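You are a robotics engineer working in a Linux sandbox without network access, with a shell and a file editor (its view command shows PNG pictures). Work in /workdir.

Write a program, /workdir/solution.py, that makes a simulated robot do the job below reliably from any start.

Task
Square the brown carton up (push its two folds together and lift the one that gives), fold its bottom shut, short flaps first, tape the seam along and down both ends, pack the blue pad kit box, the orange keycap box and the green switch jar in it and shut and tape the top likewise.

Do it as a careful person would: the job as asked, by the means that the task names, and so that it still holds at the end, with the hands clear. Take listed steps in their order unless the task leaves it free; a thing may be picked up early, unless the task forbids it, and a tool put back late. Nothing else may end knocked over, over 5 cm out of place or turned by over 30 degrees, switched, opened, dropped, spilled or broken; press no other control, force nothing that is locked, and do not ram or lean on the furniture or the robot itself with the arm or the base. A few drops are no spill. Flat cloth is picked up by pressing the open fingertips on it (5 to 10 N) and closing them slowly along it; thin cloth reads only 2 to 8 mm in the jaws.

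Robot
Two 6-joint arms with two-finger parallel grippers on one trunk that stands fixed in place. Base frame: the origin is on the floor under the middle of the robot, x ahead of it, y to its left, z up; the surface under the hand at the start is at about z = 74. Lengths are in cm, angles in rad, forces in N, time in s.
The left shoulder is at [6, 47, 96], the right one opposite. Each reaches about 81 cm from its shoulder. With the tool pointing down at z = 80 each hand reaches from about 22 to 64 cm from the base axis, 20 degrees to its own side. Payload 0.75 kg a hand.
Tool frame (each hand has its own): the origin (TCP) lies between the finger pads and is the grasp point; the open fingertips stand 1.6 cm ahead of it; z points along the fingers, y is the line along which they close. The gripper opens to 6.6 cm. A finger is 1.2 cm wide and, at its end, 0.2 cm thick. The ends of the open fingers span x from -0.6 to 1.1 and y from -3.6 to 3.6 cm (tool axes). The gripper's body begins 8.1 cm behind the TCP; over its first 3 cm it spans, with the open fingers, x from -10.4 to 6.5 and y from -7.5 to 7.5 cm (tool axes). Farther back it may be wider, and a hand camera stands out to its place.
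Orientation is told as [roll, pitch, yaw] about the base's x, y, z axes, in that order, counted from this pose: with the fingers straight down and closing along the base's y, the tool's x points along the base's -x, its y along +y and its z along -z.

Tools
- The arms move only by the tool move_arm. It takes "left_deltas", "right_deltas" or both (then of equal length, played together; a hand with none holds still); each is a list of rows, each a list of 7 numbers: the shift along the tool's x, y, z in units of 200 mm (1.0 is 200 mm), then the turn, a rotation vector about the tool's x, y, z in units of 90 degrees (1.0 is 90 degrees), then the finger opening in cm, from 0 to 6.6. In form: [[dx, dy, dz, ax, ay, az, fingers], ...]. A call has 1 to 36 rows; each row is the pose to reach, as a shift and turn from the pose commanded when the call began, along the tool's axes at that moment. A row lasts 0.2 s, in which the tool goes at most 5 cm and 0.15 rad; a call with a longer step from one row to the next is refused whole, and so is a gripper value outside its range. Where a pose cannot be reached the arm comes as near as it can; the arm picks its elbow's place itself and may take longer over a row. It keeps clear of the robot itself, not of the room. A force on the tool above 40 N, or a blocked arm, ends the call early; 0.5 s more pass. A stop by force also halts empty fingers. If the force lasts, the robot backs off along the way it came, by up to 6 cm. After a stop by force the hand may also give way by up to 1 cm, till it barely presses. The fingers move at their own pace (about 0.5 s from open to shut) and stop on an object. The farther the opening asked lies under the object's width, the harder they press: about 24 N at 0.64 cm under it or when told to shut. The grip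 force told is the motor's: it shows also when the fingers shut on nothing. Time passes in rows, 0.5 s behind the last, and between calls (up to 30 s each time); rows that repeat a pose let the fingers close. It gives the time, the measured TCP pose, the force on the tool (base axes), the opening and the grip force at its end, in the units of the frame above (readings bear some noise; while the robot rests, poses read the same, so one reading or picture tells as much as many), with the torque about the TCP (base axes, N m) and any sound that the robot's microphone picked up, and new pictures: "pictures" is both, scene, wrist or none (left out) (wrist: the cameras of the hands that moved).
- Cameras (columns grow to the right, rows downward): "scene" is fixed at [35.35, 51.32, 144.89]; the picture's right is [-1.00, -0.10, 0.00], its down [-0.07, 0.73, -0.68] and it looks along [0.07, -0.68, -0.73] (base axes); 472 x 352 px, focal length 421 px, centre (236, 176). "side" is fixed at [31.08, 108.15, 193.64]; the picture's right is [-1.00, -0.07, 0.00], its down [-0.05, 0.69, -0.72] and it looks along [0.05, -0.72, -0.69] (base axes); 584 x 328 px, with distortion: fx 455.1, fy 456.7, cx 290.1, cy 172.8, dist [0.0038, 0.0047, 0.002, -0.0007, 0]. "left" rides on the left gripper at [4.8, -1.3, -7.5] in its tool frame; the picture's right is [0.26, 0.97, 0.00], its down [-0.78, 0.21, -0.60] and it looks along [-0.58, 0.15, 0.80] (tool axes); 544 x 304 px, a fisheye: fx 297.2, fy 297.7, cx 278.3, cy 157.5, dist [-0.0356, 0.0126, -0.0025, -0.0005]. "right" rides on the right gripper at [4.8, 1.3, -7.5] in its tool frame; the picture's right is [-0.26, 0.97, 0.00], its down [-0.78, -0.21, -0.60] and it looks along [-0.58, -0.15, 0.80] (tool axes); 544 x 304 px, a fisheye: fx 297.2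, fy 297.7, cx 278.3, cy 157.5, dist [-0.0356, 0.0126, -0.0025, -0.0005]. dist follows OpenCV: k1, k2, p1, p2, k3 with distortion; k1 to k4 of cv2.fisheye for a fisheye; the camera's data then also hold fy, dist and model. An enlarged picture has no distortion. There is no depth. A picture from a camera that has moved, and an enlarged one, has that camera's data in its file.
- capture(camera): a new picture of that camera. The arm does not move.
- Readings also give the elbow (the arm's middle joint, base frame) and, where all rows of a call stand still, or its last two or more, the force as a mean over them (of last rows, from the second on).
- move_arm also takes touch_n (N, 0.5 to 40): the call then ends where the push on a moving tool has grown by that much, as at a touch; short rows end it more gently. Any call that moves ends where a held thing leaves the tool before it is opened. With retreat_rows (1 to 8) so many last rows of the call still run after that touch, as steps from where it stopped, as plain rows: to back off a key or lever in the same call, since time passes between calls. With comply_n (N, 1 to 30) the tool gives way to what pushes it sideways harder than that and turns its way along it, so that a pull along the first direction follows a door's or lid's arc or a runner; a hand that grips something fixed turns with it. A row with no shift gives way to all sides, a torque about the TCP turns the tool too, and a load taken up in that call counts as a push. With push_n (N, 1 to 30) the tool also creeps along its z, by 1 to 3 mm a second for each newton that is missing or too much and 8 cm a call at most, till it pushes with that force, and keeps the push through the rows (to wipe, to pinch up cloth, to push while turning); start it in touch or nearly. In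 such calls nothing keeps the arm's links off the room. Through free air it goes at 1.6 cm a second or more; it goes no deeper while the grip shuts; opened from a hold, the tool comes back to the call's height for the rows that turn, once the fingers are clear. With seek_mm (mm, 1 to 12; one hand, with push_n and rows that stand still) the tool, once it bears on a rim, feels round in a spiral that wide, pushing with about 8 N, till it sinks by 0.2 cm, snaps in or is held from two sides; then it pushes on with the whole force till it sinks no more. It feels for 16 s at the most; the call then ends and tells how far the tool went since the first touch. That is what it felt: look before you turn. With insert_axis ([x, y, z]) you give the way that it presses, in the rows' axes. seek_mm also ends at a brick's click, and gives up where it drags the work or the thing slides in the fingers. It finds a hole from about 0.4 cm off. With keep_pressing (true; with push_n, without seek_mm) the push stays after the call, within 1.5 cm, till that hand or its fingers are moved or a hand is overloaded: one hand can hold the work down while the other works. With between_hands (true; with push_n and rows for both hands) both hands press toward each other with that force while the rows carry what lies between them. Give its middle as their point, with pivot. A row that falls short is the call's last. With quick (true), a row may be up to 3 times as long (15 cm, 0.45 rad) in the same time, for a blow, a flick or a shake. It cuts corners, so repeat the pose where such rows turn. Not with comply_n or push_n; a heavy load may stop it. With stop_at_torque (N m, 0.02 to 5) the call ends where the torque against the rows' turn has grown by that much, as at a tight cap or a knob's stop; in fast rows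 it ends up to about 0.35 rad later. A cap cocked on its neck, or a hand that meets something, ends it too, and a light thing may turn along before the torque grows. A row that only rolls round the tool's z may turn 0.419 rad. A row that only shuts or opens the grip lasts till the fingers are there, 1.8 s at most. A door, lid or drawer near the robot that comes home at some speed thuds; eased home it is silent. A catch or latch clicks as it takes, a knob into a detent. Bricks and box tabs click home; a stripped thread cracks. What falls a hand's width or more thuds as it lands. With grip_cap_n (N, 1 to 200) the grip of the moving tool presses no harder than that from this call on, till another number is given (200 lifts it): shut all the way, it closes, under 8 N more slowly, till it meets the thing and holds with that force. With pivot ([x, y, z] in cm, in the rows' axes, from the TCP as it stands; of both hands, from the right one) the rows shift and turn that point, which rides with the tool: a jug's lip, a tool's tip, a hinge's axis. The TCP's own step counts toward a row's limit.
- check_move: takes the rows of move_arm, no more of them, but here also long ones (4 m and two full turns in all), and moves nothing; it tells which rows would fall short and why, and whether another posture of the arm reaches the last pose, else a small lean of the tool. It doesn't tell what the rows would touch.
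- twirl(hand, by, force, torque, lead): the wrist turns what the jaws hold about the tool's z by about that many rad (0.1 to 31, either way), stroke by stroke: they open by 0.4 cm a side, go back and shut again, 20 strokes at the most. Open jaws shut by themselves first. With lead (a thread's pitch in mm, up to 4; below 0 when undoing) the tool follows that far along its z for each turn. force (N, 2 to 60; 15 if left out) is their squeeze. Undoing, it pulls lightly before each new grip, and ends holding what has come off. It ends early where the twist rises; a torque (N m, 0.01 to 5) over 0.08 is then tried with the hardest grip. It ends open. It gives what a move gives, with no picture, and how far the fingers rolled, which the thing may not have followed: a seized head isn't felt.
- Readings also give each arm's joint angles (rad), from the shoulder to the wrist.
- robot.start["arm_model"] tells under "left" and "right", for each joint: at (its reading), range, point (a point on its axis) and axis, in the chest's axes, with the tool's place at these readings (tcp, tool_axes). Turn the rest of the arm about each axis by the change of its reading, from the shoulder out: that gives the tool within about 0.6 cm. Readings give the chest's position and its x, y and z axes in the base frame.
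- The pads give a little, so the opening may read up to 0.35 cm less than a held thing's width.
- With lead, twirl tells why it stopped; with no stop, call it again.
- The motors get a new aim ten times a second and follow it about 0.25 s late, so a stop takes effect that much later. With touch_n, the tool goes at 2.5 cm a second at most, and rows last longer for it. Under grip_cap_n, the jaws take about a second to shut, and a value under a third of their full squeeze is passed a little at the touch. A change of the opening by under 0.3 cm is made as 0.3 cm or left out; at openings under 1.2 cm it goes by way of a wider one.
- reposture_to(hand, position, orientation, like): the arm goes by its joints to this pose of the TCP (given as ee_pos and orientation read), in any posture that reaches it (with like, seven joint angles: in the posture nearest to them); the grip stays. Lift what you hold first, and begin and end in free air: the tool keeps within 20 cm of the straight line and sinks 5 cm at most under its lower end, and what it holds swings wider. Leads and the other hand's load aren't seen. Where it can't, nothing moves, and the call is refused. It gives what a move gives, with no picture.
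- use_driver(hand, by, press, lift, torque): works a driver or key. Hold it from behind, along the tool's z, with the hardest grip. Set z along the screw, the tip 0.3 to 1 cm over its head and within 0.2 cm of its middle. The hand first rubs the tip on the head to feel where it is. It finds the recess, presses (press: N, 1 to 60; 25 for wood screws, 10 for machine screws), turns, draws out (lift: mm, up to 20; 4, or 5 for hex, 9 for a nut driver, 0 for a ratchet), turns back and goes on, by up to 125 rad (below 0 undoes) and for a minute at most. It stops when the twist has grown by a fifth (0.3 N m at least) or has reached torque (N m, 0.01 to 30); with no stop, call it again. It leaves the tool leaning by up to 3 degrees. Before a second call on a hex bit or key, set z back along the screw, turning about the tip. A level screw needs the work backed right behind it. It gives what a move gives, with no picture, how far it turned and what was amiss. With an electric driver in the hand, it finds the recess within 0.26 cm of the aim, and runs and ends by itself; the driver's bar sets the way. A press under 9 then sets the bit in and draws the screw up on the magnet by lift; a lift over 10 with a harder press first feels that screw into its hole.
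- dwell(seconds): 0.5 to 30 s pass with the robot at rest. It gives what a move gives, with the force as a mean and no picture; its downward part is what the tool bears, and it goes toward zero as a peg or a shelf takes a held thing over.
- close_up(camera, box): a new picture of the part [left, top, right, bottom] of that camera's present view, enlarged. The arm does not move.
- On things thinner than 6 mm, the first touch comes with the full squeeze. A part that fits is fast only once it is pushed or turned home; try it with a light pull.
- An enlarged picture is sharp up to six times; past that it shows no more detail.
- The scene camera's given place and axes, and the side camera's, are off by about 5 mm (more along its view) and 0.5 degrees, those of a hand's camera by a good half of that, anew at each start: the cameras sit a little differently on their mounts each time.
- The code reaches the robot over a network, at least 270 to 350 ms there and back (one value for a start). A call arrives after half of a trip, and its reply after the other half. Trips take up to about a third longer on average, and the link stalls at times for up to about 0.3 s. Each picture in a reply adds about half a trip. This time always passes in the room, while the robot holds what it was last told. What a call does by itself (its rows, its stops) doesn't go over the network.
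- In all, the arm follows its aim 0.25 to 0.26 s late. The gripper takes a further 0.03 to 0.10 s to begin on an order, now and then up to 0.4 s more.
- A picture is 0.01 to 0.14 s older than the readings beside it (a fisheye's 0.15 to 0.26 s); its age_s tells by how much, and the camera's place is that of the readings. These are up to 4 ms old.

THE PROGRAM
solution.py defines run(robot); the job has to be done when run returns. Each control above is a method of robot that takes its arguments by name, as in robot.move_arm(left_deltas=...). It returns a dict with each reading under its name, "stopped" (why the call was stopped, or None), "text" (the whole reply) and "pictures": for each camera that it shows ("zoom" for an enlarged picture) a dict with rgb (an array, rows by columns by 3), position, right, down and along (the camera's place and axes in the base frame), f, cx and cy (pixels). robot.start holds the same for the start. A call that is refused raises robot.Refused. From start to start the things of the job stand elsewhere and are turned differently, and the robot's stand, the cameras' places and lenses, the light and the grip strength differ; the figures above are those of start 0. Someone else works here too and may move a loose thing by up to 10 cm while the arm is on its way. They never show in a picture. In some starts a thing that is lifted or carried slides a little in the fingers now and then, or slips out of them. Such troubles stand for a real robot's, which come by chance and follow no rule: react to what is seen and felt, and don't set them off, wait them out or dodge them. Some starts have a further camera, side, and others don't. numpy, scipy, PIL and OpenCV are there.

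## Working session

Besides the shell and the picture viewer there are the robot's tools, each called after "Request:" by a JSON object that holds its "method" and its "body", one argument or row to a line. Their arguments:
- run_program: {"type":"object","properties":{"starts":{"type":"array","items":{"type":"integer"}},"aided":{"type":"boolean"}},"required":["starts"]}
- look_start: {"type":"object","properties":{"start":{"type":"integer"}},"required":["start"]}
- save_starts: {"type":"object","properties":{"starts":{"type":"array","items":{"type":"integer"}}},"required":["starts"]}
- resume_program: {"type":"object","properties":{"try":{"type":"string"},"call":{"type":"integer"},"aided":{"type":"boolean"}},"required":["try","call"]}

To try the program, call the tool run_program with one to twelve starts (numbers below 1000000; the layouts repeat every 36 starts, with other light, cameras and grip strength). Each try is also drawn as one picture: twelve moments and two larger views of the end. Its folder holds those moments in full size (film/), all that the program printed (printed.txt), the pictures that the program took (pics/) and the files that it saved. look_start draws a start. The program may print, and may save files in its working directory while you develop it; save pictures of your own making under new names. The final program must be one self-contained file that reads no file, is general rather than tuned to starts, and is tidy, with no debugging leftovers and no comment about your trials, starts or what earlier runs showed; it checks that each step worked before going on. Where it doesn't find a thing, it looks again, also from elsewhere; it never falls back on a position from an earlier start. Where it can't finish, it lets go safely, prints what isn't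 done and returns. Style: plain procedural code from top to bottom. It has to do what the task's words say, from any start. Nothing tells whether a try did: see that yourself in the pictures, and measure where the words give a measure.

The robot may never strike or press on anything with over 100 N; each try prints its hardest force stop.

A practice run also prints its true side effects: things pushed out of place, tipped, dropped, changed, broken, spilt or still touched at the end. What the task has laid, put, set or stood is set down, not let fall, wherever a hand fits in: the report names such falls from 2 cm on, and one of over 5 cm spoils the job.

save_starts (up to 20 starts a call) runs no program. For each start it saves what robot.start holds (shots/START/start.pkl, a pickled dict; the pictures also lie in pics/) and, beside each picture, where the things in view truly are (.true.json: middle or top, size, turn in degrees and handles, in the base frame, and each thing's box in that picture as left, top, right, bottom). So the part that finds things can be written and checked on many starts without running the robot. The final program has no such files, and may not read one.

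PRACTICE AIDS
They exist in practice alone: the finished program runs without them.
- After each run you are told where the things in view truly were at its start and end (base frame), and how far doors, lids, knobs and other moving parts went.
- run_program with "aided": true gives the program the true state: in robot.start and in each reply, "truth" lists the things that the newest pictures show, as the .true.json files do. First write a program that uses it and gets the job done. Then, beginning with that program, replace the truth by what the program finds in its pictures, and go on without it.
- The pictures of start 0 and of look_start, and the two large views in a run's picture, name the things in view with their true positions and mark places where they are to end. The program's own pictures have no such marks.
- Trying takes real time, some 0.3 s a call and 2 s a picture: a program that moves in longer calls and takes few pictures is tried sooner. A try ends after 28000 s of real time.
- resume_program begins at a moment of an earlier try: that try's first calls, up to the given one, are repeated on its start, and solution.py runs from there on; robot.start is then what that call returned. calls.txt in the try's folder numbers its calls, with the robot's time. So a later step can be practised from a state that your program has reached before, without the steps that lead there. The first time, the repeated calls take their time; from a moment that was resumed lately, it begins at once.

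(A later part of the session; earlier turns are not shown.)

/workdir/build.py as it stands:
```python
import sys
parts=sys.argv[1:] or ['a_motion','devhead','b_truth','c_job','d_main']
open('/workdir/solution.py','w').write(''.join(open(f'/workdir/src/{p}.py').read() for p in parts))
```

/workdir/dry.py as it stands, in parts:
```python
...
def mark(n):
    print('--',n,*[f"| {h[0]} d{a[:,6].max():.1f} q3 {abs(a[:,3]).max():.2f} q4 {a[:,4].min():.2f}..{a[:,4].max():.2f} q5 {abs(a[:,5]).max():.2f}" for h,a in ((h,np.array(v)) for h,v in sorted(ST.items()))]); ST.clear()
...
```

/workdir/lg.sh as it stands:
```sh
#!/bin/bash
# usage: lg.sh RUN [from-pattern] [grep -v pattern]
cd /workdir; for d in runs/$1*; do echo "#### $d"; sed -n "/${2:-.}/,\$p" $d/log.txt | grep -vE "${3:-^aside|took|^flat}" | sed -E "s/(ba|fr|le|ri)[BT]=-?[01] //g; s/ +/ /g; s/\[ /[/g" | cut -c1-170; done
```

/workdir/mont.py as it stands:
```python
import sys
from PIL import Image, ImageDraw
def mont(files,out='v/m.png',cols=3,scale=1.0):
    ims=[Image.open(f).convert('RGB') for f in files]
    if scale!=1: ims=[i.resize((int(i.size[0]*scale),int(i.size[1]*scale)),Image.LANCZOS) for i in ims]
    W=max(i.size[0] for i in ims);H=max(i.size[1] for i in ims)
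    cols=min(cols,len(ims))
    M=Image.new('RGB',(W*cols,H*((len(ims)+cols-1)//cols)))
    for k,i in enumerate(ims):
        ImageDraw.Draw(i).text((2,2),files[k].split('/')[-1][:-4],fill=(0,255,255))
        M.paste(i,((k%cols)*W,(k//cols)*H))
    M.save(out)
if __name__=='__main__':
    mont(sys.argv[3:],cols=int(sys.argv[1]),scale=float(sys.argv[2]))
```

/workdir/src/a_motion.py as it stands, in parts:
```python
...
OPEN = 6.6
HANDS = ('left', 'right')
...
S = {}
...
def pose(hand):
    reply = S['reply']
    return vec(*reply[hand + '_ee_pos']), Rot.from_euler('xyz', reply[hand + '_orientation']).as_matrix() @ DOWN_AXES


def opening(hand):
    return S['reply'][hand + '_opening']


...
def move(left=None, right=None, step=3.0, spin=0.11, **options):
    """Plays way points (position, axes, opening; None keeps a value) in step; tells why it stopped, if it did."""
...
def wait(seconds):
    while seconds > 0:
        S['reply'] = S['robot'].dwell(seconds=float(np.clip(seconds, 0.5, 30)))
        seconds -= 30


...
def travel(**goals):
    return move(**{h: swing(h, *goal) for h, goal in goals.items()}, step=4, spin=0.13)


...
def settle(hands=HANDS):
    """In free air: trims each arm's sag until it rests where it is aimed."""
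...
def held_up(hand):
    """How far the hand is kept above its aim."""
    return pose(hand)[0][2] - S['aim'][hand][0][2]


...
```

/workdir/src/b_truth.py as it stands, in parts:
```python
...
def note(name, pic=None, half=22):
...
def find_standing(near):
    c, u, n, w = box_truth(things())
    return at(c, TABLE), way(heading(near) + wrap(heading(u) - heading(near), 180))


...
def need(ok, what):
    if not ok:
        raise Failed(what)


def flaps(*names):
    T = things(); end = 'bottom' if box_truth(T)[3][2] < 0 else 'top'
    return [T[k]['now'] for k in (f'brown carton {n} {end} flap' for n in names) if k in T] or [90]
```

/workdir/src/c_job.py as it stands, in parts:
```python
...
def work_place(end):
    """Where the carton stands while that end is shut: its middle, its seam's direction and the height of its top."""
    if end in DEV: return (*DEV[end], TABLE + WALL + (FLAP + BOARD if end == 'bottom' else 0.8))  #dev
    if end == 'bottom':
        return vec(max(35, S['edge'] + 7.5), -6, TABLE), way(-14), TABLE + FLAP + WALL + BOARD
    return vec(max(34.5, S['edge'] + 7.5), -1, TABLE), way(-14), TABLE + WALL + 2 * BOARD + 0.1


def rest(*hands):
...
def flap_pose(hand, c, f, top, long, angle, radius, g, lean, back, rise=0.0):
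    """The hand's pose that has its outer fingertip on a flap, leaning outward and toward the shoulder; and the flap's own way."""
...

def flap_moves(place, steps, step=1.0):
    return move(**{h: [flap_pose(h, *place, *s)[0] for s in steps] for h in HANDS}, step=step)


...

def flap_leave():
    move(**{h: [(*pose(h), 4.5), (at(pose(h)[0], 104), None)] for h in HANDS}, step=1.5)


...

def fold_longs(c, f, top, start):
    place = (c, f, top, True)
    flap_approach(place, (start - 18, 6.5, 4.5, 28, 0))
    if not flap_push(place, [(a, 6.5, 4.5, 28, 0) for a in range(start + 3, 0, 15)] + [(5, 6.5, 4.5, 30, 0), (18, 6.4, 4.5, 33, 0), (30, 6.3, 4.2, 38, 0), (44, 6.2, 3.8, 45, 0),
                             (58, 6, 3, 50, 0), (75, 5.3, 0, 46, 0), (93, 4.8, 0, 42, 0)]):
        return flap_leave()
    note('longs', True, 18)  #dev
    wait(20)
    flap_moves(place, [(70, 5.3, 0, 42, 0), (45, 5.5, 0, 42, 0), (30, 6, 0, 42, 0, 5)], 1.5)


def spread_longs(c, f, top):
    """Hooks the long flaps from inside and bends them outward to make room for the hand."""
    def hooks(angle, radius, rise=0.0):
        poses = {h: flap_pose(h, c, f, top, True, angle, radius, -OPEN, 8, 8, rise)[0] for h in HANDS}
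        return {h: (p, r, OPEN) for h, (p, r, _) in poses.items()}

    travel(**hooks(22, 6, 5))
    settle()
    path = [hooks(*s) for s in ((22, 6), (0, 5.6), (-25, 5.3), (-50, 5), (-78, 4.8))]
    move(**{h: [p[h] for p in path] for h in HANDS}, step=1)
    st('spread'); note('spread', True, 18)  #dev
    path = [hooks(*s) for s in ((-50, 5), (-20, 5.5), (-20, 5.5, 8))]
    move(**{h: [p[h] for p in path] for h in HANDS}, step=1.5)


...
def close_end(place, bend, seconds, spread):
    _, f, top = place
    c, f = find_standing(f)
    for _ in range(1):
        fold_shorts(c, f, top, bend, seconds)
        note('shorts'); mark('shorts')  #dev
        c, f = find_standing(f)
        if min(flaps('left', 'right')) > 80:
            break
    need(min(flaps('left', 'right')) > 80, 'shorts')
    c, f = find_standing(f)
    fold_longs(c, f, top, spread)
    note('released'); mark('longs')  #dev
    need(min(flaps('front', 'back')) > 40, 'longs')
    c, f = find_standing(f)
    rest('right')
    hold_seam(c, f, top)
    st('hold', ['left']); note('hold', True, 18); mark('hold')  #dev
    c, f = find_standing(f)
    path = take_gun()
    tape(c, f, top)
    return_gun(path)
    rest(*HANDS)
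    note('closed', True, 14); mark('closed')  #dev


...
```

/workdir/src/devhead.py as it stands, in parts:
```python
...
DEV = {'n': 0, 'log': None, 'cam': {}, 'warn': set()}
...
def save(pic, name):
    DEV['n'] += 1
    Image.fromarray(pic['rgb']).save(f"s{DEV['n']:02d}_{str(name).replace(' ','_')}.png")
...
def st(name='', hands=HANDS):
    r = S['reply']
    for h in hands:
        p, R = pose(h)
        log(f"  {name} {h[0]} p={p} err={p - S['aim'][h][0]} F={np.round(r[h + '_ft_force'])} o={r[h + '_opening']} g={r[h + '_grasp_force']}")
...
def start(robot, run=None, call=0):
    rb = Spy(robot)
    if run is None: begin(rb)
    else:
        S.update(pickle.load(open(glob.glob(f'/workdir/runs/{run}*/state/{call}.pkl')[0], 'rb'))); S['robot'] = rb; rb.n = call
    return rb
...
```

```bash
cd /workdir && ./lg.sh 058 . "xxx" | sed -E 's/w=\[[^]]*\]//; s/(ba|fr|le|ri)B=90 //g'; python3 mont.py 4 0.55 runs/058_start12/s*.png
```

```text
#### runs/058_start12
 took blue pad kit box l p=[32.9 22.8 84.6] err=[-0.1 0.1 -0.5] F=[0. 1. -9.] o=5.33 g=9.7
 in l p=[27.5 -1.7 80.6] err=[0.2 -0.2 0.6] F=[0. -0. 0.] o=5.33 g=10.2
 down l p=[27.4 -1.7 79. ] err=[0.2 -0.3 0.7] F=[0. 0. 0.] o=5.33 g=9.8
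down: t=754 c=[32.8 -2. 79.2] az=-19  baT=-33 frT=-32 leW=87 
left in: t=760 c=[33. -2. 79.2] az=-19  baT=-33 frT=-32 leW=87 
{'blue pad kit box': ([27.1, -0.4, 76.6], -108.0), 'orange keycap box': ([48.0, 20.0, 75.3], -45.0), 'green switch jar': ([54.0, 25.4, 76.3], -46.0)}
 took orange keycap box l p=[48.9 19.2 83.6] err=[-0. 0.1 -0.7] F=[0. 0. -4.] o=4.68 g=9.8
 in l p=[37.7 -4.8 79. ] err=[0.1 0.2 -0.2] F=[0. -1. 2.] o=4.68 g=10.2
 down l p=[37.8 -4.9 77.5] err=[0.2 0.1 0.1] F=[-3. 3. 6.] o=4.68 g=10.1
down: t=792 c=[32.6 -1.9 79.2] az=-20  baT=-33 frT=-32 leW=87 
left in: t=799 c=[32.6 -1.9 79.2] az=-20  baT=-33 frT=-32 leW=87 
{'blue pad kit box': ([26.9, -0.3, 76.6], -109.0), 'orange keycap box': ([38.1, -3.9, 76.0], -109.0), 'green switch jar': ([54.0, 25.4, 76.3], -46.0)}
 took green switch jar l p=[54. 25.3 85.2] err=[-0.1 -0. -0.7] F=[1. 0. -5.] o=4.75 g=9.7
 in l p=[31.9 -4.1 80.1] err=[0. -0.1 0.4] F=[2. -0. 2.] o=4.7 g=9.8
 down l p=[32.1 -4.2 78.9] err=[0.2 -0.3 0.9] F=[-1. 3. 6.] o=4.7 g=9.8
down: t=833 c=[32.6 -1.9 79.2] az=-20  baT=-33 frT=-32 leW=87 
left in: t=839 c=[31.7 -1.5 79.2] az=-20  baT=-33 frT=-32 leW=87 
{'blue pad kit box': ([25.9, 0.2, 76.6], -109.0), 'orange keycap box': ([39.6, -4.0, 76.0], -104.0), 'green switch jar': ([31.7, -3.7, 76.6], -133.0)}
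packed: t=839 c=[31.7 -1.5 79.2] az=-20  baT=-33 frT=-32 leW=87 
== packed call 608 t=839
 5 l p=[22.9 2. 92.6] err=[-0.2 0. -0.1] F=[4. -7. -1.] o=4.01 g=0.3
 5 r p=[40.6 -5.2 93.2] err=[0.3 -0.2 0.5] F=[-8. -7. -1.] o=4.01 g=0.4
 18 l p=[24. 1.5 92.7] err=[-0.6 0. 0.2] F=[-5. 10. -1.] o=4.05 g=2.3
 18 r p=[40. -4.9 93.2] err=[1.1 -0.6 0.7] F=[-6. -10. 0.] o=4.03 g=1.6
 32 l p=[25.4 0.9 92.1] err=[-0.7 -0.1 0.3] F=[-6. 11. 1.] o=4.05 g=1.6
 32 r p=[38.3 -4.3 92.5] err=[1.5 -0.8 0.9] F=[4. -2. 6.] o=4.03 g=1.2
 52 l p=[26.9 0.2 90.7] err=[-0.5 -0.3 0.4] F=[-4. 7. 3.] o=4.03 g=0.9
 52 r p=[36.5 -3.2 90.4] err=[1.1 -0.6 0.8] F=[-6. -13. 1.] o=4.01 g=0.4
 72 l p=[27.7 -0.1 89.1] err=[-0.1 -0.4 0.8] F=[-2. 7. 4.] o=3.99 g=0.1
 72 r p=[36. -2.8 88.4] err=[0.6 -0.3 0.8] F=[-8. -10. 2.] o=3.99 g=0.1
 86 l p=[27.8 -0.1 87.5] err=[0.4 -0.3 1. ] F=[2. -1. 6.] o=3.44 g=0.1
 86 r p=[36.2 -2.6 87. ] err=[-0. 0.2 0.8] F=[-12. -11. 4.] o=3.42 g=0.0
 90 l p=[25.5 0.7 86. ] err=[0.4 -0.3 0.9] F=[-1. 6. 5.] o=0.0 g=22.6
 90 r p=[38. -3.5 85.6] err=[-0.4 0.4 0.3] F=[5. 8. 0.] o=0.0 g=23.4
 over l p=[23.9 1.2 82.8] err=[1.2 -0.3 1. ] F=[6. -3. 8.] o=0.0 g=23.1
 over r p=[39.7 -3.6 82.5] err=[-1.1 0.9 0.6] F=[-12. -9. 3.] o=0.0 g=22.9
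over: t=866 c=[31.8 -1.6 79.2] az=-20  baT=-33 frT=-32 leT=134 leW=88 riT=142 
shorts: t=892 c=[31.8 -1.6 79.2] az=-20  baT=-33 frT=-32 leT=81 leW=88 riT=89 
== shorts call 630 t=892
 -30 l p=[35.5 7.5 92.6] err=[0. 0. 0.1] F=[-6. 6. -2.] o=4.47 g=0.3
 -30 r p=[28.9 -11. 92.5] err=[0. -0. -0.] F=[-4. -7. -0.] o=4.54 g=0.2
 -15 l p=[35.2 6.4 93.1] err=[0.2 0.3 -0.1] F=[-6. 8. -2.] o=4.49 g=0.9
 -15 r p=[29.3 -9.8 93. ] err=[-0. -0.3 -0.2] F=[-4. -9. -3.] o=4.56 g=0.9
 5 l p=[34.6 4.3 93.5] err=[0.5 0.6 -0.2] F=[-8. 11. -0.] o=4.51 g=1.4
 5 r p=[30.2 -7.6 93.3] err=[0. -0.4 -0.3] F=[-5. -10. -1.] o=4.58 g=1.6
 18 l p=[34.7 3.3 93.5] err=[1.4 1. 0.3] F=[3. 5. 6.] o=4.51 g=1.5
 18 r p=[30.7 -6.3 93.2] err=[0.2 -0.3 -0.1] F=[-6. -11. 1.] o=4.58 g=1.1
 30 l p=[34.9 3.2 92.8] err=[2.5 2. 0.4] F=[2. 14. 14.] o=4.35 g=3.8
 30 r p=[31. -5.9 93. ] err=[0.3 -0.7 0.4] F=[-4. -14. 16.] o=4.3 g=4.4
 STOPPED 649 stopped in row 3 (right hand): the force on the tool passed its limit at 43 N (the readings are from after the
 44 l p=[36.3 4.1 90.9] err=[0. 0. 0.] F=[-2. 4. -2.] o=3.84 g=0.1
 44 r p=[31.5 -5.6 92.3] err=[0. 0. 0.] F=[-1. -2. 0.] o=3.74 g=0.1
released: t=919 c=[31.9 -2.5 79.2] az=-23  baT=12 frT=-9 leT=81 leW=87 riT=89 
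== longs call 652 t=919
FAILED longs
```

View /workdir/v/m.png

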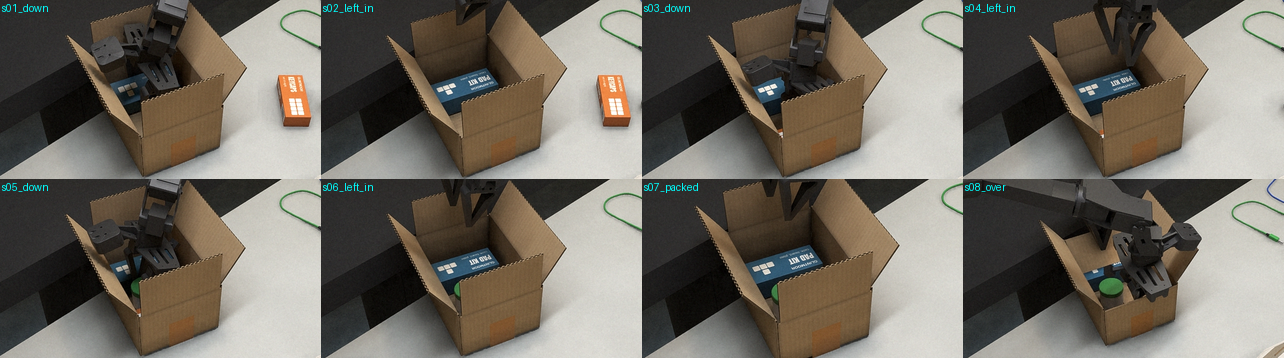

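```bash
cd /workdir && python3 - <<'EOF'
s=open('src/c_job.py').read()
a=s.index("def flap_moves("); b=s.index("def flap_leave(")
s=s[:a]+'''def both(step):
    return step if isinstance(step, dict) else dict.fromkeys(HANDS, step)


def flap_moves(place, steps, step=1.0):
    return move(**{h: [flap_pose(h, *place, *both(s)[h])[0] for s in steps] for h in both(steps[0])}, step=step)


def flap_approach(place, first):
    travel(**{h: flap_pose(h, *place, *s, 4)[0] for h, s in both(first).items()})
    settle()
    flap_moves(place, [first], 1.5)


def flap_push(place, steps):
    """Pushes flaps through these steps, making up for what each arm trails; tells whether they went freely."""
    trail = {h: np.zeros(3) for h in HANDS}
    for step in map(both, steps):
        goals = {h: flap_pose(h, *place, *s) for h, s in step.items()}
        stopped = move(**{h: (p - trail[h], r, g) for h, ((p, r, g), _) in goals.items()}, step=0.7)
        st([s[0] for s in step.values()], step); note('  ') if DEV.get('flaps') else None  #dev
        if stopped or any(opening(h) > s[2] + 0.8 or held_up(h) > 3 for h, s in step.items()):
            return False
        for h, ((p, _, _), along) in goals.items():
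            miss = trail[h] + 0.8 * (pose(h)[0] - p)
            miss -= (miss @ along) * along
            trail[h] = miss * min(1, 2.2 / max(np.linalg.norm(miss), 1e-6))
    return True


'''+s[b:]
a=s.index("def fold_longs("); b=s.index("def spread_longs(")
s=s[:a]+'''LONG_STEPS = [(5, 6.5, 4.5, 30, 0), (18, 6.4, 4.5, 33, 0), (30, 6.3, 4.2, 38, 0), (44, 6.2, 3.8, 45, 0),
              (58, 6, 3, 50, 0), (75, 5.3, 0, 46, 0), (93, 4.8, 0, 42, 0)]
LONG_RELEASE = [(70, 5.3, 0, 42, 0), (45, 5.5, 0, 42, 0), (30, 6, 0, 42, 0, 5)]


def fold_longs(c, f, top):
    """Folds and creases both long flaps at once."""
    place = (c, f, top, True)
    flap_approach(place, (-18, 6.5, 4.5, 28, 0))
    if not flap_push(place, LONG_STEPS):
        return flap_leave()
    note('longs', True, 18)  #dev
    wait(3)
    flap_moves(place, LONG_RELEASE, 1.5)


def fold_longs_in_turn(c, f, top):
    """The left hand, astride its long flap, keeps the near short flap down while the right folds the other; then it folds its own."""
    place = (c - 5 * f, f, top, True)
    flap_approach(place, {'left': (-50, 7.5, OPEN, 12, 5), 'right': (-51, 6.5, 4.5, 28, 0)})
    astride = (0, -1.4, 5.8, 10, 5)
    steps = [{'left': (-55, 5, OPEN, 12, 5), 'right': (-33, 6.5, 4.5, 28, 0)}, {'left': (-65, 2.3, OPEN, 12, 5), 'right': (-22, 6.5, 4.5, 28, 0)},
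             {'left': astride, 'right': (-12, 6.5, 4.5, 28, 0)}] + [{'left': astride, 'right': s} for s in LONG_STEPS[:-1] + [(94, 4, 0, 42, 0)]]
    if not flap_push(place, steps):
        return flap_leave()
    note('first', True, 18)  #dev
    flap_moves(place, [{'left': s} for s in ((-70, 2, OPEN, 12, 5), (-40, 7, OPEN, 15, 5), (-35, 6.5, 4.5, 28, 0))], 1.5)
    if not flap_push(place, [{'left': s} for s in [(-12, 6.5, 4.5, 28, 0)] + LONG_STEPS]):
        return flap_leave()
    note('longs', True, 18)  #dev
    wait(3)
    flap_moves(place, LONG_RELEASE, 1.5)


'''+s[b:]
s=s.replace("    fold_longs(c, f, top, spread)\n","    (fold_longs_in_turn if spread else fold_longs)(c, f, top)\n")
s=s.replace("""    note('released'); mark('longs')  #dev
    need(min(flaps('front', 'back')) > 40, 'longs')
    c, f = find_standing(f)
    rest('right')""","""    note('released'); mark('longs')  #dev
    need(min(flaps('front', 'back')) > 40, 'longs')
    tape_end(f, top)


def tape_end(f, top):
    c, f = find_standing(f)
    rest('right')""")
s=s.replace("        note('shorts'); mark('shorts')  #dev\n        c, f = find_standing(f)\n        if min(flaps('left', 'right')) > 80:","        note('shorts'); mark('shorts')  #dev\n        c, f = find_standing(f)\n        if min(flaps('left', 'right')) > 70:")
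s=s.replace("need(min(flaps('left', 'right')) > 80, 'shorts')","need(min(flaps('left', 'right')) > 70, 'shorts')")
open('src/c_job.py','w').write(s)
EOF
cat > src/t_x.py <<'EOF'


def run(robot):
    robot = start(robot, '058_start12', 630)
    S['edge'] = 23
    _, f, top = work_place('top')
    DEV['flaps'] = True
    fold_longs_in_turn(*find_standing(f), top)
    note('released'); mark('longs')
    if min(flaps('front', 'back')) > 40:
        DEV['pics'] = True
        tape_end(f, top)
EOF
python3 build.py && python3 dry.py 12 2>&1 | tail -12; python3 build.py a_motion devhead b_truth c_job t_x
```

```text
{}
{}
{}
-- packed | l d58.5 q3 0.58 q4 0.29..1.52 q5 1.28 | r d44.2 q3 0.06 q4 1.21..1.63 q5 1.13
-- shorts | l d57.5 q3 0.24 q4 0.74..1.22 q5 0.83 | r d56.3 q3 0.48 q4 1.06..1.59 q5 0.82
-- longs | l d54.1 q3 0.12 q4 0.99..1.43 q5 0.74 | r d55.5 q3 0.44 q4 0.54..1.44 q5 1.01
-- hold | l d54.3 q3 0.46 q4 0.98..1.40 q5 1.27 | r d40.8 q3 0.24 q4 1.03..1.63 q5 0.93
-- hover | r d53.0 q3 0.36 q4 0.60..1.60 q5 2.99
-- mid | r d52.2 q3 0.19 q4 0.77..1.07 q5 0.79
-- taped | l d52.4 q3 1.11 q4 0.52..1.06 q5 1.26 | r d50.0 q3 1.24 q4 0.91..1.43 q5 0.90
None
-- closed | l d50.3 q3 0.87 q4 0.86..1.62 q5 0.24 | r d48.9 q3 0.40 q4 0.60..1.63 q5 2.99
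```

Request:
{"method": "resume_program", "body": {
  "try": "058_start12",
  "call": 630,
  "aided": true
}}

```text
start 12: the program ran to its end; ended at 1158 s after 189 calls; force stops 0; side effects: none; picture: runs/059_start12/film.png
truly, at the start (base frame, cm): brown carton middle [43.1, -11.8, 74.2], turned -73.0 degrees; blue pad kit box middle [31.2, 10.4, 75.9], turned -75.0 degrees; brown carton inside top [38.8, -13.1, 81.8], turned -73.0 degrees; orange keycap box middle [42.0, 14.3, 75.3], turned -89.0 degrees; green switch jar middle [55.4, 6.4, 76.2], turned -58.0 degrees; brown carton back wall middle [47.4, -26.2, 75.1], turned to 178.0 degrees (shut 90.0, open 0.0); brown carton back bottom flap middle [38.9, -28.7, 75.1], turned to 0.0 degrees (shut 90.0, open 0.0); brown carton right wall middle [48.4, -29.6, 74.4], turned to 2.0 degrees (shut 90.0, open 0.0); brown carton right bottom flap middle [40.3, -32.0, 74.4], turned to -0.0 degrees (shut 90.0, open 0.0); brown carton back top flap middle [55.9, -23.6, 75.1], turned to 0.0 degrees (shut 90.0, open 0.0); brown carton right top flap middle [56.5, -27.1, 74.4], turned to -0.0 degrees (shut 90.0, open 0.0); brown carton front bottom flap middle [34.6, -14.4, 74.2], turned to 0.0 degrees (shut 90.0, open 0.0); brown carton left wall middle [42.1, -8.5, 74.8], turned to 2.0 degrees (shut 90.0, open 0.0); brown carton left bottom flap middle [34.0, -10.9, 74.8], turned to 0.0 degrees (shut 90.0, open 0.0); brown carton front top flap middle [51.6, -9.3, 74.2], turned to 0.0 degrees (shut 90.0, open 0.0); brown carton left top flap middle [50.2, -6.0, 74.8], turned to 0.0 degrees (shut 90.0, open 0.0)
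truly, at the end (base frame, cm): brown carton middle [33.9, 5.4, 79.2], turned -17.0 degrees; brown carton front top flap middle [32.7, 1.8, 84.3], turned to 90.3 degrees (shut 90.0, open 0.0); brown carton left top flap middle [24.8, 0.3, 83.9], turned to 90.0 degrees (shut 90.0, open 0.0); brown carton back top flap middle [30.9, -5.7, 84.3], turned to 90.2 degrees (shut 90.0, open 0.0); brown carton back wall middle [29.8, -9.4, 79.2], turned to 92.0 degrees (shut 90.0, open 0.0); green cable middle [33.8, 43.5, 74.3]; green plug middle [43.4, 38.5, 74.5], turned -90.0 degrees; brown carton left wall middle [21.1, 1.3, 79.2], turned to 88.0 degrees (shut 90.0, open 0.0); brown carton right top flap middle [38.8, -4.3, 83.9], turned to 90.0 degrees (shut 90.0, open 0.0); brown carton front bottom flap middle [32.7, 1.8, 74.2], turned to 90.0 degrees (shut 90.0, open 0.0); green plug middle [43.4, 48.5, 74.5], turned -90.0 degrees; brown carton right wall middle [42.5, -5.3, 79.2], turned to 88.0 degrees (shut 90.0, open 0.0)
truly, parts that move: brown carton back wall turns from 90 (shut) to 0 (open) degrees: 178 at the start, 92 to 178 on the way, 92 at the end; brown carton back bottom flap turns from 90 (shut) to 0 (open) degrees: 0 at the start, 0 to 90.1 on the way, 90 at the end; brown carton right wall turns from 90 (shut) to 0 (open) degrees: 2 at the start, 2 to 88.1 on the way, 88 at the end; brown carton right bottom flap turns from 90 (shut) to 0 (open) degrees: -0 at the start, -0 to 89.9 on the way, 89.7 at the end; brown carton back top flap turns from 90 (shut) to 0 (open) degrees: 0 at the start, -33.2 to 90.3 on the way, 90.2 at the end; brown carton right top flap turns from 90 (shut) to 0 (open) degrees: -0 at the start, -0.1 to 142.1 on the way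, 90 at the end; brown carton front bottom flap turns from 90 (shut) to 0 (open) degrees: 0 at the start, 0 to 90.2 on the way, 90 at the end; brown carton left wall turns from 90 (shut) to 0 (open) degrees: 2 at the start, 2 to 88.1 on the way, 88 at the end
```

```bash
cd /workdir && ./lg.sh 059 . "xxx" | sed -E 's/w=\[[^]]*\]//; s/(ba|fr|le|ri)B=90 //g'; python3 mont.py 4 0.55 runs/059_start12/s*.png
```

```text
#### runs/059_start12
 [-55, -33] l p=[30.6 8.2 89.4] err=[-0.1 0. 0. ] F=[-4. 7. 1.] o=6.57 g=0.1
 [-55, -33] r p=[24.2 -9.8 92.3] err=[-0.1 -0. 0. ] F=[-2. -7. -0.] o=4.51 g=0.1
 : t=903 c=[32.1 -1.8 79.2] az=-20  baT=-33 frT=-32 leT=81 leW=88 riT=86 
 [-65, -22] l p=[30.1 6.3 87.4] err=[0.1 0. -0. ] F=[-3. 7. 0.] o=6.59 g=0.6
 [-65, -22] r p=[24.6 -8.9 92.8] err=[-0.2 -0.1 -0.1] F=[-3. -8. -2.] o=4.54 g=0.2
 : t=906 c=[32.1 -1.8 79.2] az=-20  baT=-24 frT=-28 leT=81 leW=88 riT=86 
 [0, -12] l p=[29.8 5.1 85.3] err=[0.4 0.3 0. ] F=[-2. 10. 3.] o=5.82 g=1.0
 [0, -12] r p=[25. -7.8 93.2] err=[-0.2 -0.2 -0.2] F=[-3. -10. -2.] o=4.56 g=0.9
 : t=908 c=[32.1 -1.8 79.2] az=-20  baT=-14 frT=-17 leT=93 leW=88 riT=86 
 [0, 5] l p=[29.7 4.8 85.3] err=[0.6 0.3 0. ] F=[-2. 10. 3.] o=5.82 g=0.5
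 [0, 5] r p=[25.7 -6. 93.4] err=[-0.2 -0.2 -0.2] F=[-5. -11. 1.] o=4.56 g=1.0
 : t=911 c=[32.1 -1.8 79.2] az=-20  baT=5 frT=-15 leT=93 leW=88 riT=86 
 [0, 18] l p=[29.8 4.8 85.3] err=[0.9 0.3 0. ] F=[6. -3. 4.] o=5.82 g=1.1
 [0, 18] r p=[26.2 -4.8 93.2] err=[-0.1 -0.2 -0. ] F=[-5. -11. 2.] o=4.56 g=0.5
 : t=913 c=[32. -1.8 79.2] az=-20  baT=19 frT=-15 leT=93 leW=88 riT=87 
 [0, 30] l p=[29.6 4.9 85.3] err=[1.1 0.4 0.1] F=[8. -4. 2.] o=5.84 g=1.2
 [0, 30] r p=[26.6 -3.8 92.9] err=[0.1 0.1 0.3] F=[3. -0. 7.] o=4.24 g=0.1
 : t=916 c=[32.1 -1.7 79.2] az=-19  baT=32 frT=-16 leT=93 leW=88 riT=88 
 [0, 44] l p=[29.6 5.1 85.2] err=[1.2 0.7 -0. ] F=[8. -2. 1.] o=5.82 g=1.1
 [0, 44] r p=[26.9 -3.3 92.1] err=[0.2 -0.1 0.4] F=[0. -5. 8.] o=3.84 g=0.3
 : t=918 c=[32.1 -1.7 79.2] az=-19  baT=44 frT=-16 leT=94 leW=88 riT=88 
 [0, 58] l p=[29.4 4.9 85.3] err=[1.1 0.8 0. ] F=[-1. 12. 1.] o=5.86 g=1.6
 [0, 58] r p=[27.1 -2.8 90.4] err=[0.5 -0.1 0.3] F=[0. -2. 4.] o=3.0 g=0.0
 : t=921 c=[31.9 -1.7 79.3] az=-19  baT=60 frT=-15 leT=93 leW=88 riT=89 
 [0, 75] l p=[29.1 4.6 85.3] err=[0.8 0.7 0. ] F=[-2. 10. 3.] o=5.86 g=2.1
 [0, 75] r p=[26.5 -3. 88. ] err=[0.3 0.4 0.9] F=[1. 2. 5.] o=0.0 g=26.2
 : t=924 c=[31.6 -1.9 79.2] az=-19  baT=73 frT=-15 leT=93 leW=88 riT=89 
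 [0, 94] l p=[28.8 4.2 85.3] err=[0.3 0.2 0. ] F=[-4. 8. 2.] o=5.82 g=0.7
 [0, 94] r p=[26.1 -3.7 86.1] err=[0. 0.6 0.9] F=[-0. 1. 5.] o=0.0 g=25.9
 : t=926 c=[31.3 -2.4 79.2] az=-19  baT=90 frT=-16 leT=93 leW=88 riT=90 
first: t=926 c=[31.3 -2.5 79.2] az=-19  baT=90 frT=-16 leT=93 leW=88 riT=90 
 [-12] l p=[30.6 7.4 93.2] err=[0.1 0.2 -0.1] F=[-6. 8. -1.] o=4.51 g=0.4
 : t=934 c=[31.3 -2.5 79.2] az=-19  baT=90 frT=-22 leT=90 leW=88 riT=90 
 [5] l p=[30.3 5.9 93.5] err=[0.5 0.5 -0.1] F=[-5. 10. 1.] o=4.54 g=1.0
 : t=937 c=[31.3 -2.5 79.2] az=-19  baT=90 frT=-7 leT=90 leW=88 riT=90 
 [18] l p=[29.8 4.3 93.5] err=[0.8 0.4 0.2] F=[2. 1. 6.] o=4.51 g=0.4
 : t=939 c=[31.3 -2.5 79.2] az=-19  baT=90 frT=10 leT=90 leW=88 riT=90 
 [30] l p=[29. 3.6 92.5] err=[0.6 0.5 -0. ] F=[2. 1. 5.] o=4.24 g=1.2
 : t=942 c=[31.3 -2.5 79.2] az=-19  baT=90 frT=25 leT=90 leW=88 riT=90 
 [44] l p=[29. 2.7 91.8] err=[0.6 0.2 0.4] F=[1. 2. 8.] o=3.82 g=0.1
 : t=944 c=[31.3 -2.5 79.2] az=-19  baT=90 frT=41 leT=90 leW=88 riT=90 
 [58] l p=[28.9 2.2 90.6] err=[0.8 -0. 0.8] F=[3. -1. 9.] o=2.94 g=0.1
 : t=946 c=[31.3 -2.5 79.2] az=-19  baT=90 frT=56 leT=90 leW=88 riT=90 
 [75] l p=[28.6 2.7 87.5] err=[0.4 -0.3 0.8] F=[1. -1. 7.] o=0.0 g=23.9
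 : t=950 c=[31.3 -2.5 79.2] az=-19  baT=90 frT=79 leT=90 leW=88 riT=90 
 [93] l p=[28.4 2.5 86.4] err=[-0.1 -0.8 1.2] F=[-4. 4. 10.] o=0.0 g=22.9
 : t=952 c=[31.3 -2.5 79.2] az=-19  baT=90 frT=90 leT=90 leW=88 riT=90 
longs: t=952 c=[31.3 -2.5 79.2] az=-19  baT=90 frT=90 leT=90 leW=88 riT=90 
released: t=961 c=[31.3 -2.5 79.2] az=-19  baT=53 frT=52 leT=89 leW=88 riT=89 
== longs call 702 t=961
 hold l p=[24.8 -0.8 86.2] err=[-0.1 -0.6 1.2] F=[-2. 1. 13.] o=3.93 g=0.1
hold: t=980 c=[31.4 -2.5 79.2] az=-19  baT=90 frT=90 leT=90 leW=88 riT=90 
== hold call 717 t=980
 gun r p=[46.1 -56.5 77.1] err=[-0. -0. 0.2] F=[-1. 1. 3.] o=2.27 g=9.0
 gun up r p=[50.9 -55.6 97. ] err=[-0.1 -0. -0.6] F=[5. -2. -7.] o=2.16 g=32.7
 sight lean 21.4 side 8.5 roller [16.6 -2.8 2.4]
 sight lean 17.0 side 1.3 roller [14.7 -0.4 1.3]
 hover r p=[42.9 -6.5 106.5] err=[0. -0. 0.1] F=[10. 11. -1.] o=2.16 g=32.6
 lean 17.2 side -0.1 roller [14.7 -0. 1.5]
hover: t=1028 c=[31.4 -2.5 79.2] az=-19  baT=90 frT=90 leT=90 leW=88 riT=90 
== hover call 751 t=1028
 TEXT 753 heard: rip
 wall r p=[41.4 -6.6 98.1] err=[2.4 -1.4 0.5] F=[13. 6. -6.] o=2.18 g=32.0
 lean 15.9 side 0.3 roller [12.7 -0.8 -7.1]
wall: t=1037 c=[31.4 -2.5 79.2] az=-19  baT=90 frT=90 leT=90 leW=88 riT=90 
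 TEXT 759 heard: rip, snap, rip, rip, rip
 TEXT 760 heard: rip
 on r p=[40.2 -5.5 106.2] err=[0.8 -0.2 2.1] F=[7. 6. 6.] o=2.16 g=32.0
 lean 12.0 side -0.5 roller [9.9 0.2 0.8]
on: t=1052 c=[31.4 -2.5 79.2] az=-19  baT=90 frT=90 leT=90 leW=88 riT=90 
 sight lean 11.5 side -0.3 roller [9.7 0.1 0.8]
 TEXT 768 heard: rip, rip
 mid r p=[34.7 -2.6 106.2] err=[0.6 -0.1 2.1] F=[7. 6. 6.] o=2.16 g=32.6
 lean 11.5 side -0.3 roller [3.7 1.1 0.8]
mid: t=1059 c=[31.4 -2.5 79.2] az=-19  baT=90 frT=90 leT=90 leW=88 riT=90 
== mid call 773 t=1059
 TEXT 775 heard: rip, rip, rip, rip
 end r p=[22.4 1.5 106.1] err=[0.2 -0.1 2. ] F=[-1. -9. -2.] o=2.16 g=32.5
 lean 10.4 side -1.2 roller [-9.5 1.4 0.8]
end: t=1073 c=[31.4 -2.5 79.2] az=-19  baT=90 frT=90 leT=90 leW=88 riT=90 
 tilt r p=[3.5 7.9 97.5] err=[-0.3 0.2 0.6] F=[-1. 3. -0.] o=2.16 g=32.6
 lean 57.9 side -1.5 roller [-15.3 1.5 -0.4]
tilt: t=1087 c=[31.4 -2.5 79.2] az=-19  baT=90 frT=90 leT=90 leW=88 riT=90 
 TEXT 789 heard: snap, rip
 near r p=[7.1 6.8 93.4] err=[-1.8 0.8 2. ] F=[-6. 2. 8.] o=2.16 g=33.1
 lean 56.4 side 0.8 roller [-12.2 1.1 -4.8]
near: t=1103 c=[32.2 -2.6 79.2] az=-18  baT=90 frT=90 leT=90 leW=88 riT=90 
 TEXT 795 heard: snap
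 off r p=[26. 0.2 111.3] err=[-0. -0.1 0.2] F=[0. -0. -8.] o=2.16 g=32.3
 lean 10.6 side -0.6 roller [-5.6 1.1 6. ]
off: t=1118 c=[31.8 -2. 79.2] az=-18  baT=90 frT=90 leT=90 leW=88 riT=90 
== taped call 802 t=1118
{'name': 'red tape gun', 'centre': [51.8, -54.0, 76.9], 'size': [30.7, 12.5, 5.8], 'yaw': 13.0, 'tilt': 0, 'foot_top_z': [74.0, 79.8], 'handles': [[43.1, -57.8, 76.9]]}
closed: t=1156 c=[31.8 -2. 79.2] az=-18  baT=90 frT=90 leT=90 leW=88 riT=90 
== closed call 819 t=1156
```

View /workdir/v/m.png

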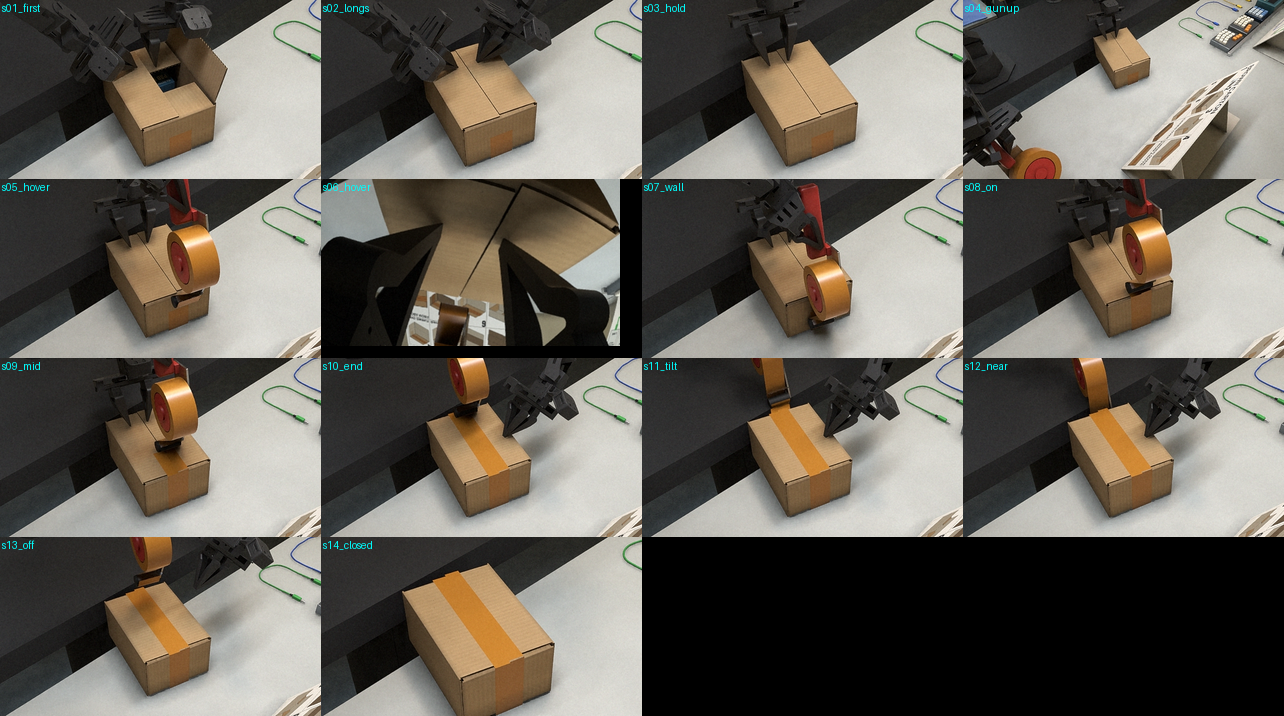

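```bash
cd /workdir && cp -r src /tmp/src_bak1 && ls runs/059_start12 runs/059_start12/film | head -60 && python3 -c "
from PIL import Image
im=Image.open('runs/059_start12/film.png'); print(im.size)"
```

```text
runs/059_start12:
calls.txt
film
film.png
log.txt
pics
printed.txt
s01_first.png
s02_longs.png
s03_hold.png
s04_gunup.png
s05_hover.png
s06_hover.png
s07_wall.png
s08_on.png
s09_mid.png
s10_end.png
s11_tilt.png
s12_near.png
s13_off.png
s14_closed.png
solution.py
state

runs/059_start12/film:
00_718s.png
01_893s.png
02_912s.png
03_927s.png
04_945s.png
05_954s.png
06_984s.png
07_1030s.png
08_1060s.png
09_1104s.png
10_1119s.png
11_1158s.png
(1280, 1000)
```

View /workdir/runs/059_start12/film.png

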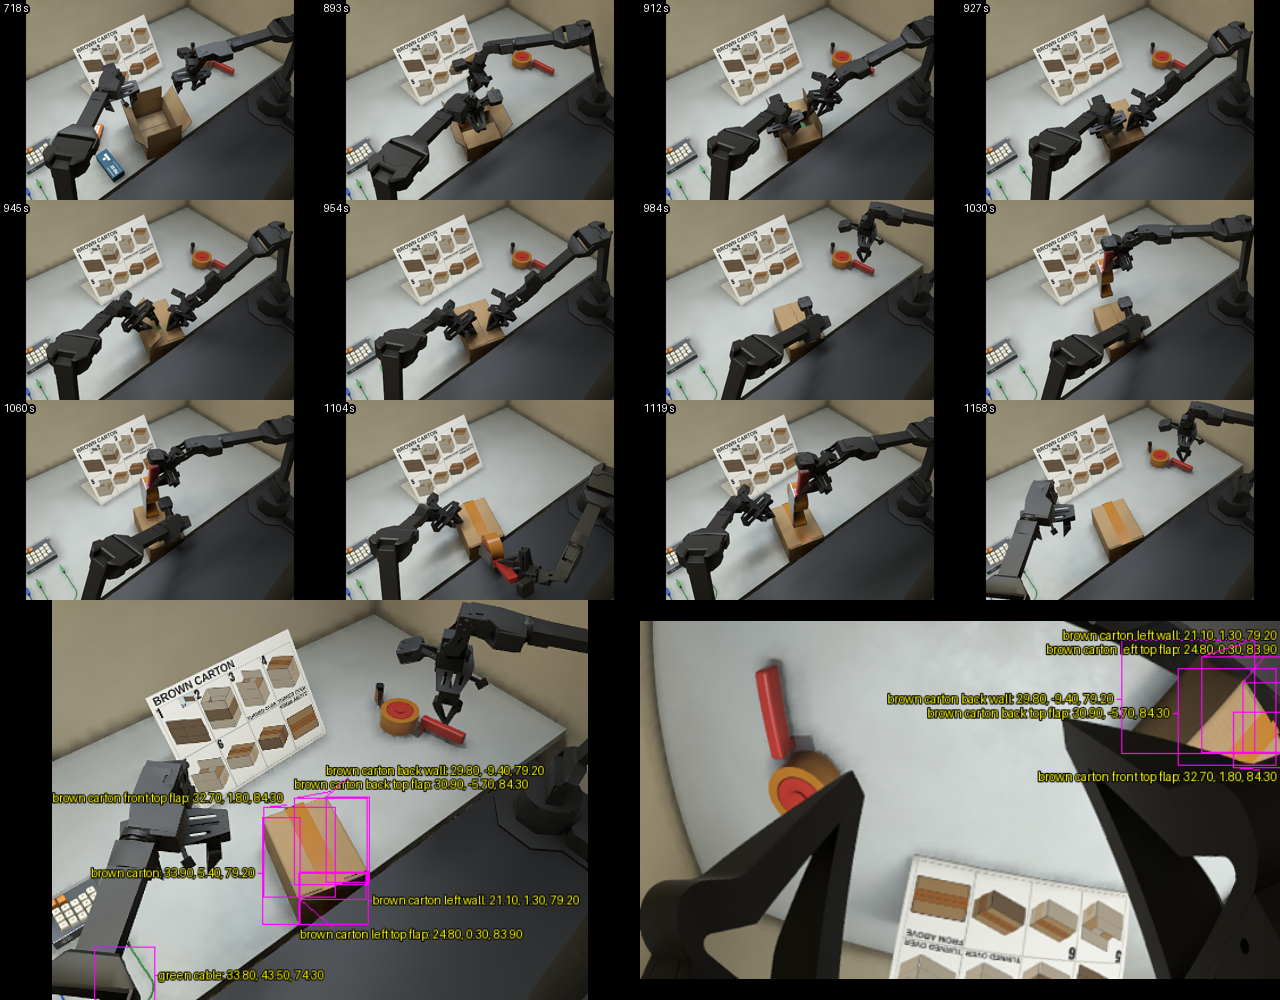

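```bash
cd /workdir && python3 -c "
from PIL import Image
import numpy as np
im=Image.open('runs/059_start12/film/11_1158s.png'); print(im.size)
a=np.array(im.convert('RGB')).astype(float); H,W=a.shape[:2]
c=a[int(H*.45):int(H*.9),int(W*.36):int(W*.68)]
c=np.clip((c/255)**0.5*300,0,255).astype('uint8')
Image.fromarray(c).resize((c.shape[1]*4,c.shape[0]*4),Image.BICUBIC).save('v/m.png')"
```

```text
(640, 400)
```

View /workdir/v/m.png

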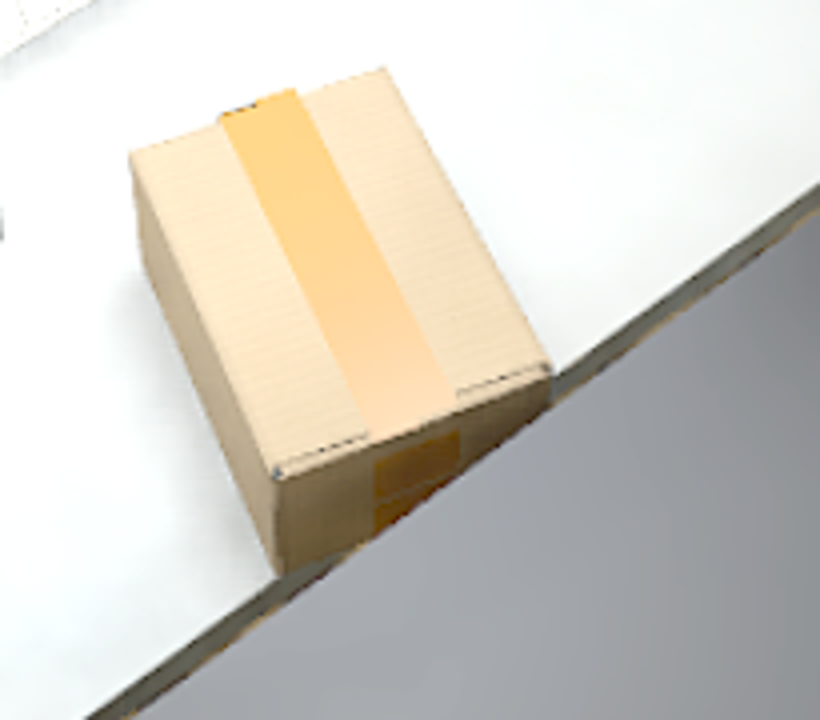

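```bash
cd /workdir && python3 - <<'EOF'
import pickle,glob,json,numpy as np
np.set_printoptions(precision=2,suppress=True,linewidth=200)
s=pickle.load(open('shots/3/start.pkl','rb'))
print(s.keys()); print({k:(v if k!='rgb' else v.shape) for k,v in s['pictures']['left'].items()}); print({k:(v if k!='rgb' else v.shape) for k,v in s['pictures']['scene'].items()})
for n in range(0,36):
    s=pickle.load(open(f'shots/{n}/start.pkl','rb')); c=s['pictures']['scene']
    T={t['name']:t for f in glob.glob(f'shots/{n}/pics/*.true.json') for t in json.load(open(f))['things']}
    lf=[(k,t['centre'],t.get('yaw')) for k,t in T.items() if 'leaf' in k or 'sheet' in k or 'card' in k and 'carton' not in k]
    print(n,np.round(c['position']),round(c['f']),c['rgb'].shape[:2],'side' in s['pictures'],lf)
EOF
```

```text
dict_keys(['stopped', 'text', 'clock', 'left_ee_pos', 'left_orientation', 'left_ft_force', 'left_torque', 'left_opening', 'left_grasp_force', 'left_joint angles', 'left_elbow', 'right_ee_pos', 'right_orientation', 'right_ft_force', 'right_torque', 'right_opening', 'right_grasp_force', 'right_joint angles', 'right_elbow', 'chest position', 'chest axes', 'pictures', 'arm_model'])
{'position': array([ 30.3 ,   2.94, 105.39]), 'right': array([-0.25,  0.97,  0.02]), 'down': array([0.78, 0.19, 0.59]), 'along': array([ 0.57,  0.17, -0.81]), 'f': 297.2, 'cx': 278.3, 'cy': 157.5, 'fy': 297.7, 'dist': array([-0.04,  0.01, -0.  , -0.  ]), 'model': 'fisheye', 'age_s': 0.161, 'rgb': (304, 544, 3)}
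{'position': array([ -7.3 ,  45.98, 185.48]), 'right': array([-0.84, -0.55,  0.  ]), 'down': array([-0.45,  0.69, -0.57]), 'along': array([ 0.31, -0.47, -0.82]), 'f': 483.6, 'cx': 236.0, 'cy': 176.0, 'age_s': 0.051, 'rgb': (352, 472, 3)}
0 [ 35.  51. 145.] 421 (352, 472) True [('leaflet', [73.2, -20.8, 87.3], -109.0)]
1 [ 11. -66. 144.] 484 (352, 472) True []
2 [ 12. -79. 140.] 472 (352, 472) True []
3 [ -7.  46. 185.] 484 (352, 472) True [('leaflet', [67.5, -21.1, 87.3], -96.0)]
4 [ 34.  57. 182.] 484 (352, 472) True []
5 [ 87.  64. 164.] 484 (352, 472) True [('leaflet', [66.0, -17.8, 87.3], -102.0)]
6 [ 28. -53. 154.] 440 (352, 472) True []
7 [ 23. -77. 145.] 484 (352, 472) True []
8 [ 66.  35. 158.] 466 (352, 472) True [('leaflet', [63.2, -13.3, 87.3], -90.0)]
9 [ 30. -62. 157.] 473 (352, 472) True []
10 [ 21. -60. 155.] 484 (352, 472) True []
11 [ -8.  29. 155.] 471 (352, 472) True []
12 [-22.  42. 178.] 484 (352, 472) True []
13 [ 10. -74. 147.] 484 (352, 472) True []
14 [  3.  36. 158.] 406 (352, 472) True []
15 [ 37.  82. 165.] 484 (352, 472) True [('leaflet', [70.3, -14.1, 87.3], -108.0)]
16 [ -1.  28. 156.] 441 (352, 472) True [('leaflet', [69.3, -18.8, 87.3], -82.0)]
17 [  5.  30. 155.] 412 (352, 472) True []
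18 [ 28. -72. 148.] 484 (352, 472) True []
19 [ 39.  65. 129.] 458 (352, 472) True []
20 [-38.  58. 160.] 484 (352, 472) True []
21 [ 20. -69. 145.] 484 (352, 472) True []
22 [ 15. -71. 139.] 484 (352, 472) True []
23 [  7. 122. 173.] 484 (352, 472) True []
24 [ 21. -48. 155.] 484 (352, 472) True []
25 [-36.  58. 150.] 484 (352, 472) True [('leaflet', [78.1, -15.2, 87.3], -83.0)]
26 [ -4.  41. 152.] 453 (352, 472) True []
27 [ 21. -74. 146.] 480 (352, 472) True []
28 [ 53. -59. 154.] 388 (352, 472) True [('leaflet', [70.5, -13.6, 87.3], -91.0)]
29 [ 16. -55. 150.] 484 (352, 472) True []
30 [  6.  62. 177.] 484 (352, 472) True []
31 [ 28.  46. 144.] 416 (352, 472) True []
32 [ 20. -61. 146.] 422 (352, 472) True []
33 [ -6.  31. 149.] 446 (352, 472) True []
34 [ 26. -74. 149.] 476 (352, 472) True [('leaflet', [73.3, -22.0, 87.3], -89.0)]
35 [ 91.   3. 154.] 448 (352, 472) True [('leaflet', [71.5, -20.3, 87.3], -90.0)]
```

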